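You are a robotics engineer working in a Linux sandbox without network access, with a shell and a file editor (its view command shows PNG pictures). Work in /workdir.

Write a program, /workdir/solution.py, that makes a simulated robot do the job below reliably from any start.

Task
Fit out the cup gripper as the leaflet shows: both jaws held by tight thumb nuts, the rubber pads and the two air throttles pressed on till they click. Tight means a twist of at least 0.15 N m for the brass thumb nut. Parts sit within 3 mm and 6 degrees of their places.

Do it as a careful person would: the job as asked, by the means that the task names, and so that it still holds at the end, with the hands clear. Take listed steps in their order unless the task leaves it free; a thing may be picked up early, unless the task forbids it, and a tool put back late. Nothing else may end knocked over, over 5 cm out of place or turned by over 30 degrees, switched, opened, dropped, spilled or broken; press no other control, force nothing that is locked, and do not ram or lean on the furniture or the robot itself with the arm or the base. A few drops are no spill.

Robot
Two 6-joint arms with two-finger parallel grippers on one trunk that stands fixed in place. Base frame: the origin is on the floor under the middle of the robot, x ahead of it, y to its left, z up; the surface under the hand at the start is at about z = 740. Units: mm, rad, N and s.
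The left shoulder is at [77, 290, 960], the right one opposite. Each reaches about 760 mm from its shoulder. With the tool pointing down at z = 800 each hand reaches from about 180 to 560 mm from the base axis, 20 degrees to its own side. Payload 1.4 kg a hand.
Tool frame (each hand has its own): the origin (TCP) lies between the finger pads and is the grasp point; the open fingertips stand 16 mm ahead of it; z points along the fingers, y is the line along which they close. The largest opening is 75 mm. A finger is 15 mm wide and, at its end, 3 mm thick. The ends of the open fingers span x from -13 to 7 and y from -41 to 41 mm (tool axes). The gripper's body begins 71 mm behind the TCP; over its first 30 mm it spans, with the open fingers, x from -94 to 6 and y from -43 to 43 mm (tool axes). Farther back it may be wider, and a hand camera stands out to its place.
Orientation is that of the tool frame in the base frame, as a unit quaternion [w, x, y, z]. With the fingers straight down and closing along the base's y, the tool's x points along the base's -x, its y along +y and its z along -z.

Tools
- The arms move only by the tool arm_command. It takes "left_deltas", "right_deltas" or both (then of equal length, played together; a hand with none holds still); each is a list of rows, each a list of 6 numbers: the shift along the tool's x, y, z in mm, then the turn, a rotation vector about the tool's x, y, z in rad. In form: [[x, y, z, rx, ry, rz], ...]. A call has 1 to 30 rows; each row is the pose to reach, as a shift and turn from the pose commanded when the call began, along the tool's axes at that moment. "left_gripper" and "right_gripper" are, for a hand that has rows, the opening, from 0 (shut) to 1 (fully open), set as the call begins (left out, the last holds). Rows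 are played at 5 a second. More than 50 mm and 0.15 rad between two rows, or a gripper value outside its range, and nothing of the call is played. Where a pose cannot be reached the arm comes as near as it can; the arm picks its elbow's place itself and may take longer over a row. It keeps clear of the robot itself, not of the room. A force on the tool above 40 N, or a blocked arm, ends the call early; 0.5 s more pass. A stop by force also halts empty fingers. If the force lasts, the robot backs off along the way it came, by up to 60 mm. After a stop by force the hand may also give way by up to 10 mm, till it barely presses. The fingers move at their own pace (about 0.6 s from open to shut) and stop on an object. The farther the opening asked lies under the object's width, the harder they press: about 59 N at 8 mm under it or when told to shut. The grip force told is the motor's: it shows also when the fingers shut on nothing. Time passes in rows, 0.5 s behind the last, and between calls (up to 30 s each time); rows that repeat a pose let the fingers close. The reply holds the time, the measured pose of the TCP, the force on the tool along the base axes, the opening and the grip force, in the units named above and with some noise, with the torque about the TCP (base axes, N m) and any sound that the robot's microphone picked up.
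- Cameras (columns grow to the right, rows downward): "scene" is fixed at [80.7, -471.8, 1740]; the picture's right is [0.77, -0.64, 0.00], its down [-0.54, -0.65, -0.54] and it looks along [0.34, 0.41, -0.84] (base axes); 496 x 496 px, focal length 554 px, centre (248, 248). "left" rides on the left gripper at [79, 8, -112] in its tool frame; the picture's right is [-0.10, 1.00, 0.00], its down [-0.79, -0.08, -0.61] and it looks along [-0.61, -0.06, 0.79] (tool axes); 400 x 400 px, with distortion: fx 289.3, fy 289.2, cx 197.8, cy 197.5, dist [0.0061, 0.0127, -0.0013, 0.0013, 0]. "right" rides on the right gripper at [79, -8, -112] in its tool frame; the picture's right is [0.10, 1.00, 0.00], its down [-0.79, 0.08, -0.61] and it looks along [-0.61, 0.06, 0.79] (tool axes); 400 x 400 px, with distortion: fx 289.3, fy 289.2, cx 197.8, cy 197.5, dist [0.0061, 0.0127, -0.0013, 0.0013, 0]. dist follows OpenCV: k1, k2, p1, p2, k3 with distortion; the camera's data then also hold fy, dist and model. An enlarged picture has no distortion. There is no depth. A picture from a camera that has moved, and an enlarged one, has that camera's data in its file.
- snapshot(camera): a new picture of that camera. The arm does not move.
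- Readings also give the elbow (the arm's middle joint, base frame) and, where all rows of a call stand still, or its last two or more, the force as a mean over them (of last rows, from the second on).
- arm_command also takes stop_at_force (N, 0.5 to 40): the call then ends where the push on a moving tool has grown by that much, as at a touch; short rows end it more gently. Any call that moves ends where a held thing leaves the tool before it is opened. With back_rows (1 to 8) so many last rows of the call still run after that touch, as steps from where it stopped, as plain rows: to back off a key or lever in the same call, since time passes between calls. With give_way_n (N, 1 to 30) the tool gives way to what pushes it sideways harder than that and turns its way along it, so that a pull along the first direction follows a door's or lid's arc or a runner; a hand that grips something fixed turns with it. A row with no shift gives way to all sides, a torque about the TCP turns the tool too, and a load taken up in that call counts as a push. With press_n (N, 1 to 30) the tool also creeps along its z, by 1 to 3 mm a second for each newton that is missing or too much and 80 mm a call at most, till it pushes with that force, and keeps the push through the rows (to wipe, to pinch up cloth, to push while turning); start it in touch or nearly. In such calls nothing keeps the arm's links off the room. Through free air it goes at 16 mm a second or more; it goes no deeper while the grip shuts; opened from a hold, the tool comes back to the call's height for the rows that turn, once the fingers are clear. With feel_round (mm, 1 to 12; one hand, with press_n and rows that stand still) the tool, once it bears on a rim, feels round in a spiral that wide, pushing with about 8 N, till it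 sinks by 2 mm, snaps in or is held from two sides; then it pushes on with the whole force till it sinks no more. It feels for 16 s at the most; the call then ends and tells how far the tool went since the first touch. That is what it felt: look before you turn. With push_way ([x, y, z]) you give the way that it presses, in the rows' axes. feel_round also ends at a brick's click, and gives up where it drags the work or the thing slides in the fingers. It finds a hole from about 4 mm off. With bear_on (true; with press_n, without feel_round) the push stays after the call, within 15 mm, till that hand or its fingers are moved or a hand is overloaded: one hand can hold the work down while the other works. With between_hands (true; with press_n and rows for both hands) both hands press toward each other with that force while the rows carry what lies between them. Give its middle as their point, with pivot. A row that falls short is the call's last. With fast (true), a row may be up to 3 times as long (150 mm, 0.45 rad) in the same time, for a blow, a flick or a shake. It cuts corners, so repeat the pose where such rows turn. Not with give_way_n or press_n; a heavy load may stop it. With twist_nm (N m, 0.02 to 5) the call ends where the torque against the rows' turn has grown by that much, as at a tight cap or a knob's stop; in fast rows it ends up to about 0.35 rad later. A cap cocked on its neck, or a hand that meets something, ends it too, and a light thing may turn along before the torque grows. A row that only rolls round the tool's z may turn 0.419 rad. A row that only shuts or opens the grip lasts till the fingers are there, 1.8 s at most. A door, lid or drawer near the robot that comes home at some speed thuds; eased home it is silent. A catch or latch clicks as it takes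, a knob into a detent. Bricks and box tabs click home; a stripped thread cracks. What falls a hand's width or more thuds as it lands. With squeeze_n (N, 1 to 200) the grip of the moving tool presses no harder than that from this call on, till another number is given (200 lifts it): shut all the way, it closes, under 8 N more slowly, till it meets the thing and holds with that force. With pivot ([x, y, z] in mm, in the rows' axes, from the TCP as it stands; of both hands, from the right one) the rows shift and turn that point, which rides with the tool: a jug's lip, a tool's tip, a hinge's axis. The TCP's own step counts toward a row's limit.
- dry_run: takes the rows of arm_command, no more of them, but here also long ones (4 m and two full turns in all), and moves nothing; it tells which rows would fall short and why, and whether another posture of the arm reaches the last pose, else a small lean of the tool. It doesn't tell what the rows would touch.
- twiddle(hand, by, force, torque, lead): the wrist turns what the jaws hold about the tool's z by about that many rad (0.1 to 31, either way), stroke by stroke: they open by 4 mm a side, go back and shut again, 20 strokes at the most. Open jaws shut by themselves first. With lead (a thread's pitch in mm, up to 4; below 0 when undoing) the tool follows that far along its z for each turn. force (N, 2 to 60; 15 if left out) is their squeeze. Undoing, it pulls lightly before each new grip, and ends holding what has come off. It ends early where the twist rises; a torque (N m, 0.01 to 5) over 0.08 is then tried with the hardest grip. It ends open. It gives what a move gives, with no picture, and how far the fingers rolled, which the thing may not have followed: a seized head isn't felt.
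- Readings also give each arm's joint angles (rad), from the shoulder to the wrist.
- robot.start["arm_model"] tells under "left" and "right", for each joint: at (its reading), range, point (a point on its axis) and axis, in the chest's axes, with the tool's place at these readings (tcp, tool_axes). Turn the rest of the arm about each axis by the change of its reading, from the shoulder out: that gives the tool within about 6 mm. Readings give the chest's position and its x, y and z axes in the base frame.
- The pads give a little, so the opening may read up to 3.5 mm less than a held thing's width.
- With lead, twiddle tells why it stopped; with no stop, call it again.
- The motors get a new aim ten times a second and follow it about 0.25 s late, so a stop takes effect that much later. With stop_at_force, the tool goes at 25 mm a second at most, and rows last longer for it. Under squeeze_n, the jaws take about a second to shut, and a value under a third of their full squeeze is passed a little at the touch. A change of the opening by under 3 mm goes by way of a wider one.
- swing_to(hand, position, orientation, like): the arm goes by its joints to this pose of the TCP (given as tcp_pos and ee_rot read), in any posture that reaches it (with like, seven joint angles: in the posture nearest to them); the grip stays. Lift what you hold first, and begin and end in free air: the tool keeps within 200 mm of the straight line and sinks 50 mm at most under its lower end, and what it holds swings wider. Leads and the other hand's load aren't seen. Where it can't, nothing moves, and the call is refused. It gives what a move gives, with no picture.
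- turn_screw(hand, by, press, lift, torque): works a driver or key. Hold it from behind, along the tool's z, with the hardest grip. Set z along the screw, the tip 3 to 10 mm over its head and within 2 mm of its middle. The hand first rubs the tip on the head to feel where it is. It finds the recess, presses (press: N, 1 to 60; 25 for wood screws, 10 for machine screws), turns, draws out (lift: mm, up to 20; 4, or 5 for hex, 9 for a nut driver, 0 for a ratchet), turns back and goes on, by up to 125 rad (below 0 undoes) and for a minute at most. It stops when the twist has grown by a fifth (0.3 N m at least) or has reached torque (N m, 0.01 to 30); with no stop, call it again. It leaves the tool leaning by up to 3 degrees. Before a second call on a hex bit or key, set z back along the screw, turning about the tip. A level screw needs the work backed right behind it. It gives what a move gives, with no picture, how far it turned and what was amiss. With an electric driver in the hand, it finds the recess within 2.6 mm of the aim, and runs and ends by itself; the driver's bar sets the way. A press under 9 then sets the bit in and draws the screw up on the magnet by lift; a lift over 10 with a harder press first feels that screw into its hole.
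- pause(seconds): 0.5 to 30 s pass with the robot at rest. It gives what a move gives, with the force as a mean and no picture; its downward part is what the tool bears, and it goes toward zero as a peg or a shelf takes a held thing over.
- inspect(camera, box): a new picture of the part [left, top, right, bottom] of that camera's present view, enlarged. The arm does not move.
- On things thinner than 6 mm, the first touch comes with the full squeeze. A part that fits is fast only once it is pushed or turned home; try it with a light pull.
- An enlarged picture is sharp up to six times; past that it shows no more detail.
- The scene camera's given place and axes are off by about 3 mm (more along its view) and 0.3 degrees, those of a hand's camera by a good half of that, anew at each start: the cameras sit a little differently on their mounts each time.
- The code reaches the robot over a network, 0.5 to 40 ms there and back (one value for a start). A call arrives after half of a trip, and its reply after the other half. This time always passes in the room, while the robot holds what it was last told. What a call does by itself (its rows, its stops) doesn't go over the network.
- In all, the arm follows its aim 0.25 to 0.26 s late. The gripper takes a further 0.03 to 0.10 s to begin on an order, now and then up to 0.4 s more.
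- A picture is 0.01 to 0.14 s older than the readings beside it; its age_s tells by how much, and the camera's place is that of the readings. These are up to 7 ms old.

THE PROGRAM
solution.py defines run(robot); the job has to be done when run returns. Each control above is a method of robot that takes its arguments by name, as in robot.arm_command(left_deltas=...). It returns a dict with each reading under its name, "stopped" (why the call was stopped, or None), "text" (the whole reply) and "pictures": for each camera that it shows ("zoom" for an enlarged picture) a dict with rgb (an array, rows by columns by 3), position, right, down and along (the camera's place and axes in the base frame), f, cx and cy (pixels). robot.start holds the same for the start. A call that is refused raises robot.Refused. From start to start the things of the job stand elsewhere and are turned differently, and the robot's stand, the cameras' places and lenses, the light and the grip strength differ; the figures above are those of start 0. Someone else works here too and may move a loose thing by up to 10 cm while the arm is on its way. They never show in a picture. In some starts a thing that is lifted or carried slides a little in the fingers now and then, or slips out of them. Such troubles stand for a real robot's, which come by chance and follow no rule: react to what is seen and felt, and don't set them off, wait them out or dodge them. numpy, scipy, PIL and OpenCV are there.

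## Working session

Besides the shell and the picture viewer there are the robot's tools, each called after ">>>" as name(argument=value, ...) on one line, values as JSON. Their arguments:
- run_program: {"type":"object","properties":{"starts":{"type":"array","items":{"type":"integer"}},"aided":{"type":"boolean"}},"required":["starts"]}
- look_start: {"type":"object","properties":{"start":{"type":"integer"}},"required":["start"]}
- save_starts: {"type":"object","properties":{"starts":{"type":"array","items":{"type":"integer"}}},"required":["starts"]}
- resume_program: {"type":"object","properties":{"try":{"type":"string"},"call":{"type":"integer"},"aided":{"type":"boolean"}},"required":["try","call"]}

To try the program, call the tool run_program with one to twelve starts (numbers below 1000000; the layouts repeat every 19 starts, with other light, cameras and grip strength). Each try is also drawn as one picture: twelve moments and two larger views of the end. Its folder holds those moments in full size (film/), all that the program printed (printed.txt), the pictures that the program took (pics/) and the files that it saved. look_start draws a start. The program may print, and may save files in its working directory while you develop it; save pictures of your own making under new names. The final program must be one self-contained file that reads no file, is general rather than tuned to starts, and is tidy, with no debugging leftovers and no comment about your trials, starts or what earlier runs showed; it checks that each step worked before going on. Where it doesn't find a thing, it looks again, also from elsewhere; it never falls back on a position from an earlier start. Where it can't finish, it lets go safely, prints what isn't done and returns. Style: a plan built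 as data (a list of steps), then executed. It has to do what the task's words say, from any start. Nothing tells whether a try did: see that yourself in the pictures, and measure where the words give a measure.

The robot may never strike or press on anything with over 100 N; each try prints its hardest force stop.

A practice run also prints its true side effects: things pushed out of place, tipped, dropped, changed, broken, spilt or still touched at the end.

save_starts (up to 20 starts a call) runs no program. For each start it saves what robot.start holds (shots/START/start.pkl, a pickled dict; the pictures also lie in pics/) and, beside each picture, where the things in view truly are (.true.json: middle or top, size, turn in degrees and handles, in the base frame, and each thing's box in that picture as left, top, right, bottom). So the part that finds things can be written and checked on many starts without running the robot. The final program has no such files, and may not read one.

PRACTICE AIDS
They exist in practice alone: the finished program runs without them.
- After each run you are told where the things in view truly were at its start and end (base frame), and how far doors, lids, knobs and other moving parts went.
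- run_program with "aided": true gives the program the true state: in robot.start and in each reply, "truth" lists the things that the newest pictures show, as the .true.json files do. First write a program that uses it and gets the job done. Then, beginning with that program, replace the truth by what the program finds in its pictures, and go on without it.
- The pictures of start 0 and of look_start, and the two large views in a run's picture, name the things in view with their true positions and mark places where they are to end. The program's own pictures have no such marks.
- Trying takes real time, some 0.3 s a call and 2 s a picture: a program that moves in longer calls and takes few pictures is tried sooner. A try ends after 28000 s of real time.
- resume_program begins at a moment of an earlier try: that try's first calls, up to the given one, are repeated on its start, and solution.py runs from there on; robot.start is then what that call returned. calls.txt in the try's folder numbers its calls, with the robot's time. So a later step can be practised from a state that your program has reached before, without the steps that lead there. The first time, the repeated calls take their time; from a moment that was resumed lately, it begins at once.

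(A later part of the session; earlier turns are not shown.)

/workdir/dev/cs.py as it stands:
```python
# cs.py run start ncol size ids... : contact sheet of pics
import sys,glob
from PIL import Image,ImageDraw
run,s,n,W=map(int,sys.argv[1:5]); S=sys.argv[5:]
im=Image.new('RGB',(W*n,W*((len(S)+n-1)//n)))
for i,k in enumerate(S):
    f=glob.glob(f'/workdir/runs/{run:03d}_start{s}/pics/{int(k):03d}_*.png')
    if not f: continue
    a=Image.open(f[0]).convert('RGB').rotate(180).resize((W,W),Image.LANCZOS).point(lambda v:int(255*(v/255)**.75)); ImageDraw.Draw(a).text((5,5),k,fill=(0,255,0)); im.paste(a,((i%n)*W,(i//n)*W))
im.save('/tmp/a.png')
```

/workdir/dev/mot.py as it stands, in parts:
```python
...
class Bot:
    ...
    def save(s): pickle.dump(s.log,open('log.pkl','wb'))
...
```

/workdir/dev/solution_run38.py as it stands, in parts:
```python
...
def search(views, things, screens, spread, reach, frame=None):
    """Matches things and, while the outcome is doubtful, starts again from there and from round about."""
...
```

View /tmp/a.png

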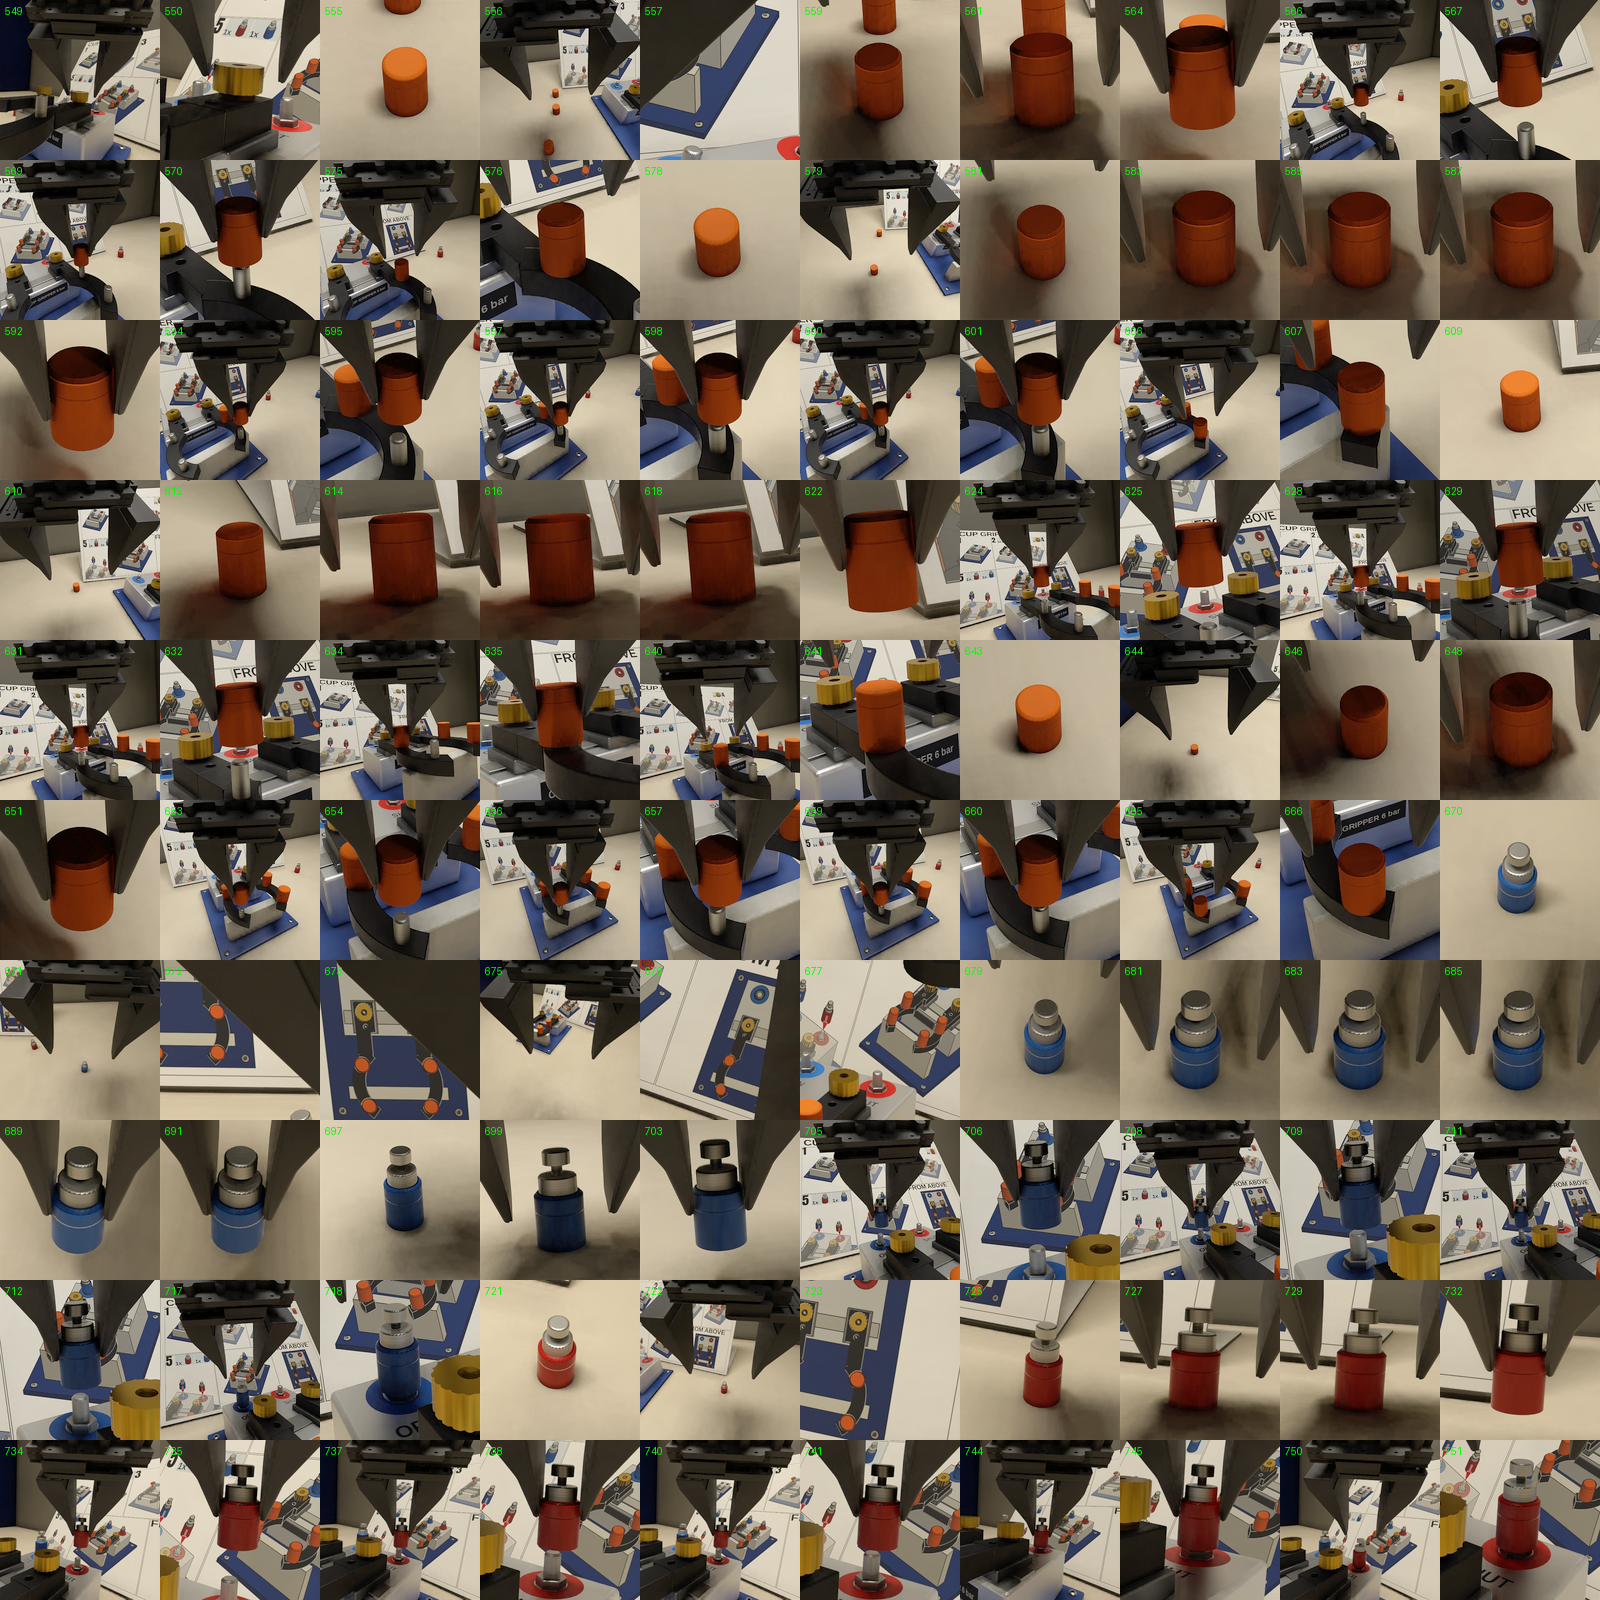

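```bash
cd /workdir && for s in 212 302 300; do echo $s; grep -n swing_to runs/039_start$s/calls.txt | tr '\n' ';'; echo; done; python3 - <<'E'
import glob,re,subprocess,shutil
def pics(s): return sorted(int(re.search(r'pics/(\d+)',p)[1]) for p in glob.glob(f'/workdir/runs/039_start{s}/pics/*zoom*.png'))
def calls(s): return [l.split() for l in open(f'/workdir/runs/039_start{s}/calls.txt')]
from PIL import Image
ims=[]
for s in (212,302):
    c=calls(s); f=pics(s); ins=[i for i,l in enumerate(c) if l[-1]=='inspect']
    print(s,len(ins),len(f))
    sw=[i for i,l in enumerate(c) if l[-1]=='swing_to'][2:]
    for i in sw:
        k=sum(j<i for j in ins)
        subprocess.run(['python3','dev/cs.py','39',str(s),'10','160']+[str(x) for x in f[max(0,k-6):k+14]])
        ims.append(Image.open('/tmp/a.png').copy()); print(s,c[i])
im=Image.new('RGB',(1600,sum(a.height+10 for a in ims)),'white'); y=0
for a in ims: im.paste(a,(0,y)); y+=a.height+10
im.save('/tmp/b.png')
f=pics(300); subprocess.run(['python3','dev/cs.py','39','300','12','133']+[str(k) for k in f[-140:-32]])
E
```

```text
212
2:2 1.5 s swing_to;5:5 5.9 s swing_to;69:69 80.1 s swing_to;72:72 85.7 s swing_to;
302
2:2 1.5 s swing_to;5:5 4.9 s swing_to;77:77 70.2 s swing_to;80:80 74.4 s swing_to;
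300
2:2 1.5 s swing_to;5:5 4.9 s swing_to;
212 208 208
212 ['69', '80.1', 's', 'swing_to']
212 ['72', '85.7', 's', 'swing_to']
302 228 228
302 ['77', '70.2', 's', 'swing_to']
302 ['80', '74.4', 's', 'swing_to']
```

View /tmp/b.png

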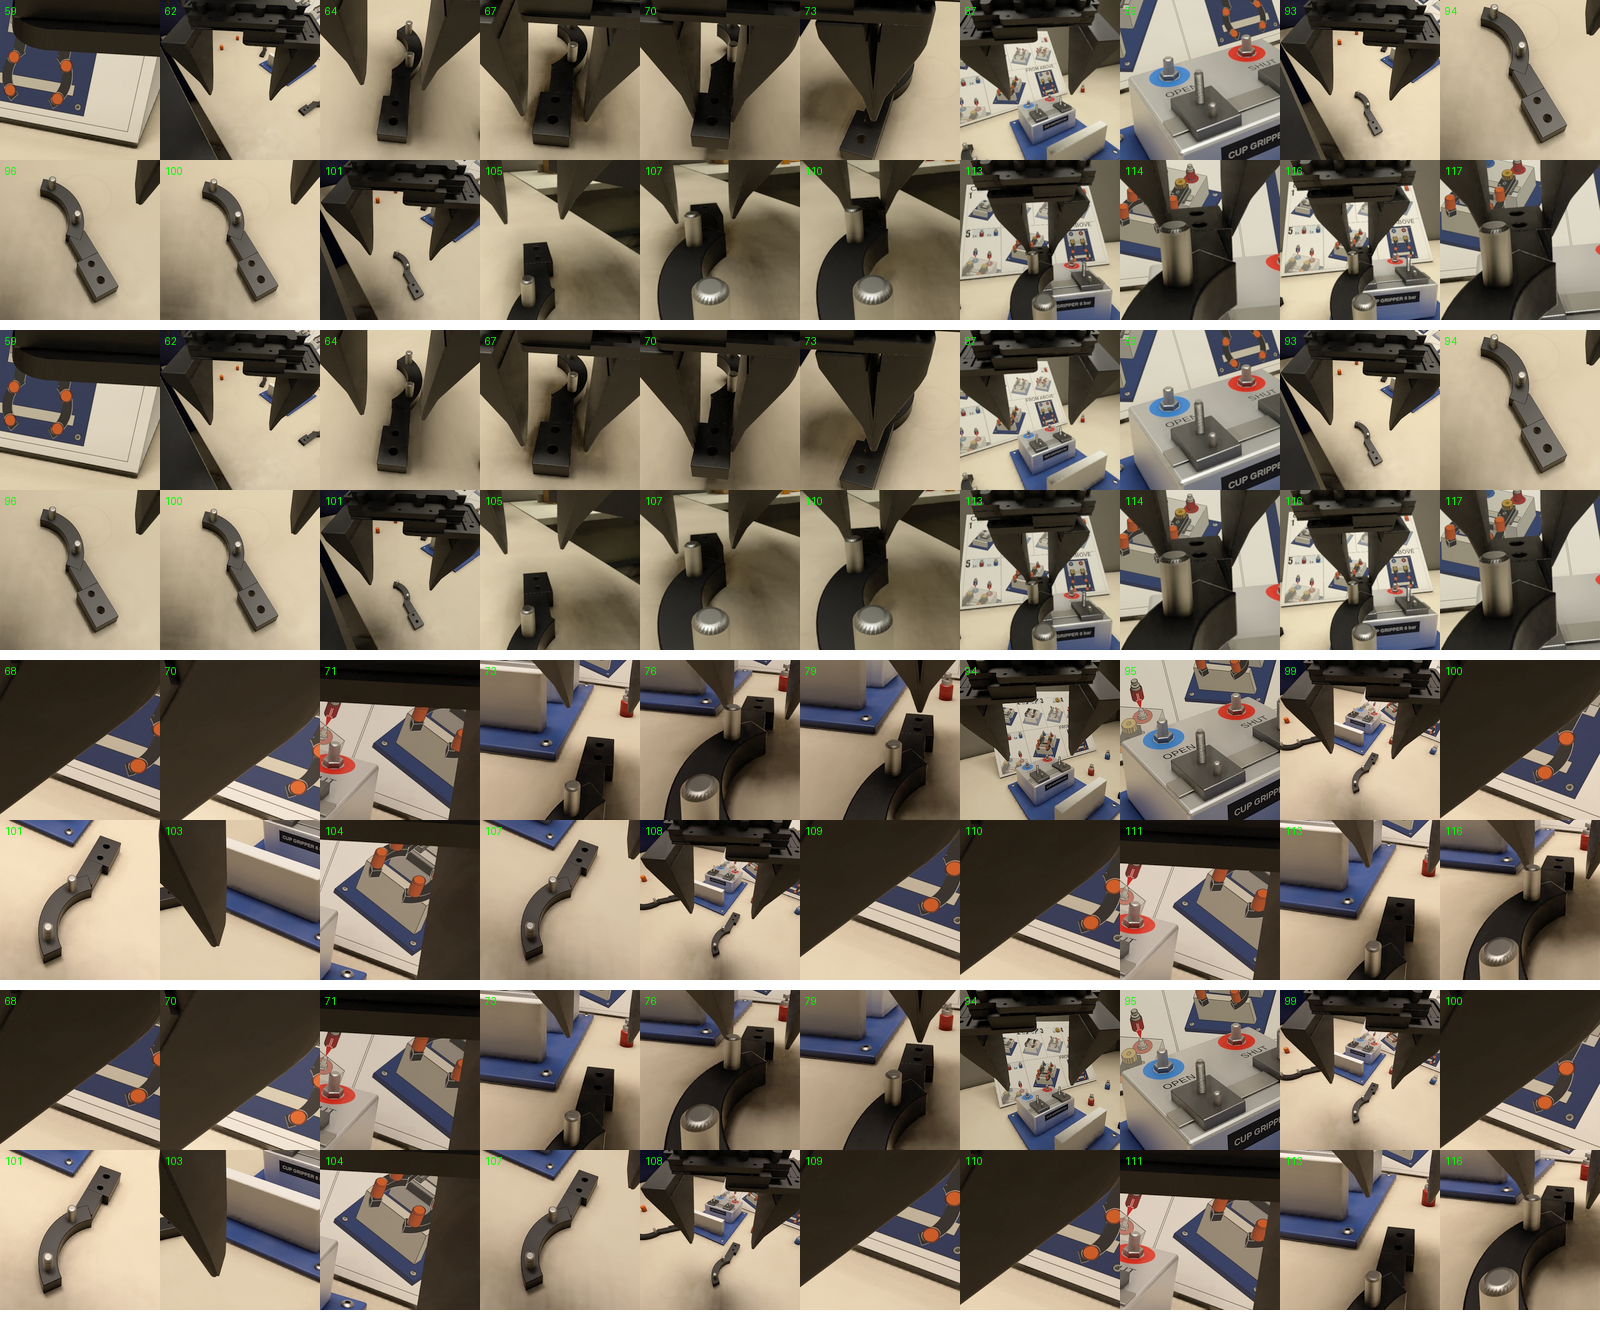

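View /tmp/a.png

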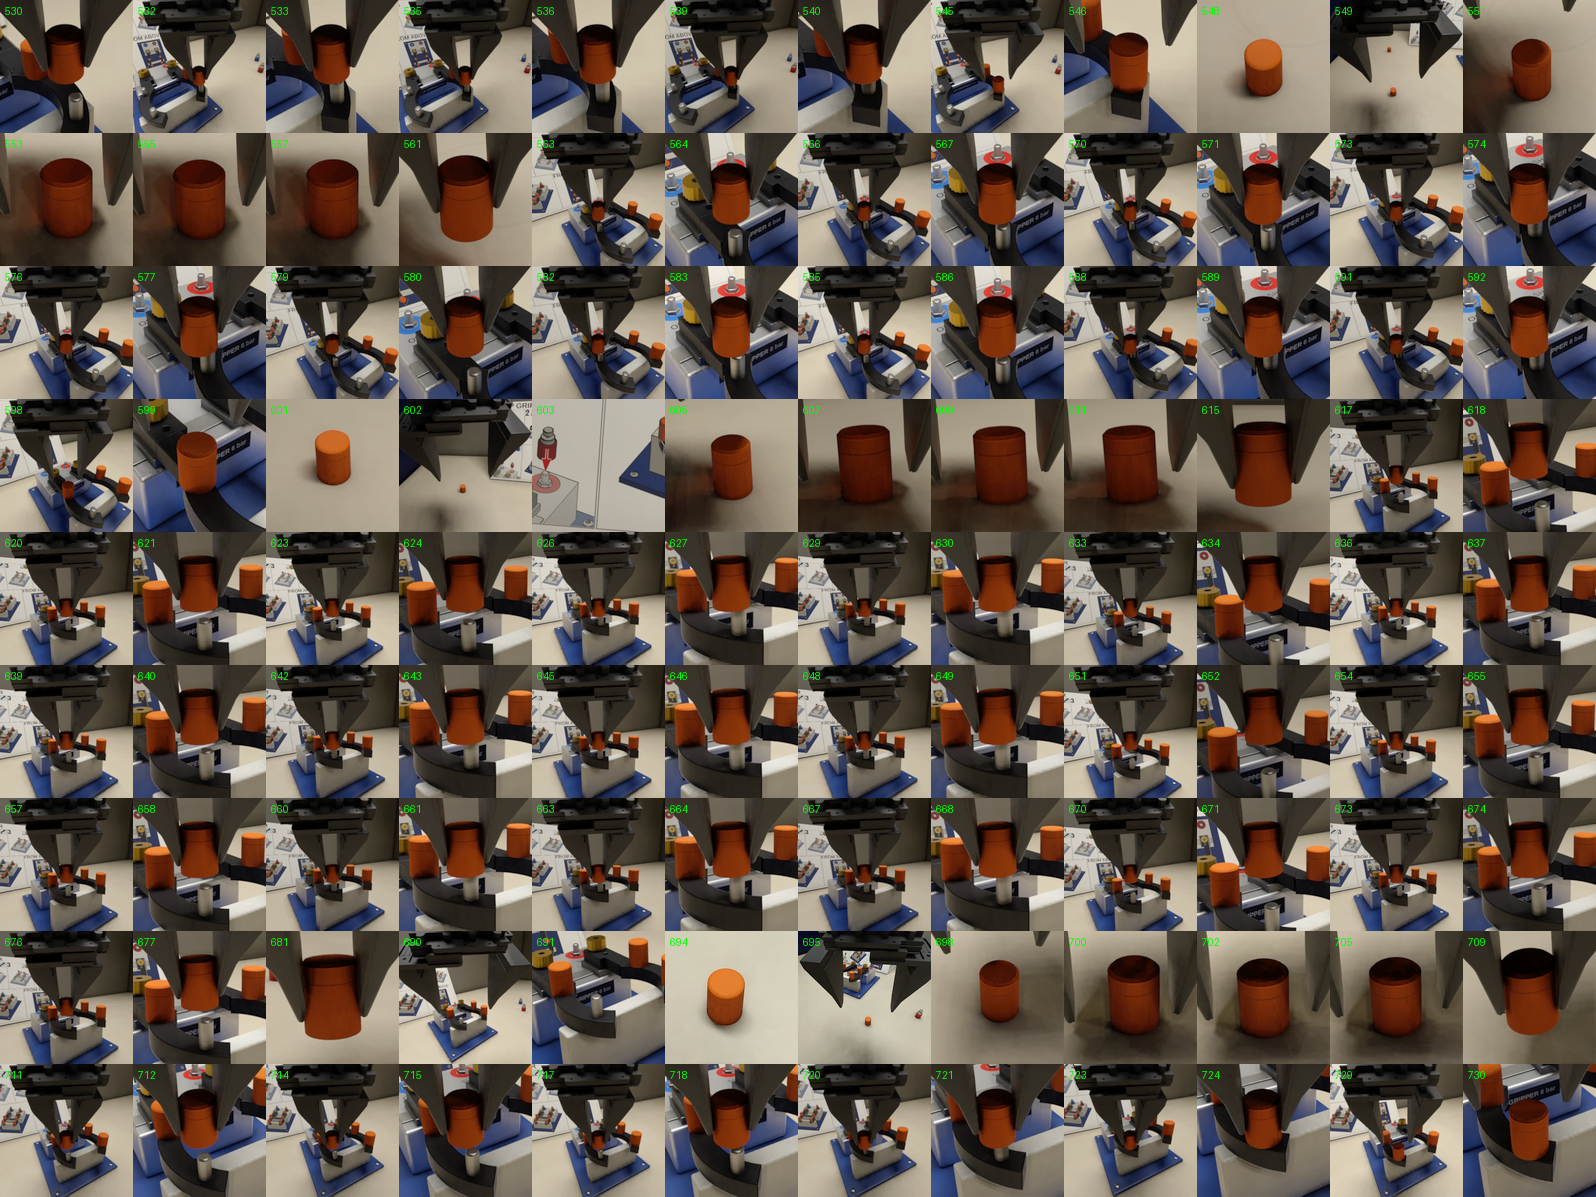

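```bash
cd /workdir && md5sum solution.py runs/038_start190/solution.py runs/039_start302/solution.py && grep -cE "DBG|truth|pickle|open\(" solution.py; grep -n "print(" solution.py
```

```text
0020b2c7407cf51a4c9fec994dabefe0  solution.py
0020b2c7407cf51a4c9fec994dabefe0  runs/038_start190/solution.py
0020b2c7407cf51a4c9fec994dabefe0  runs/039_start302/solution.py
0
1691:            print(f'Setback: {setback}')
1713:    print('Not done: ' + ', '.join(step.name for step in left) if left else 'The cup gripper is fitted out.')
```

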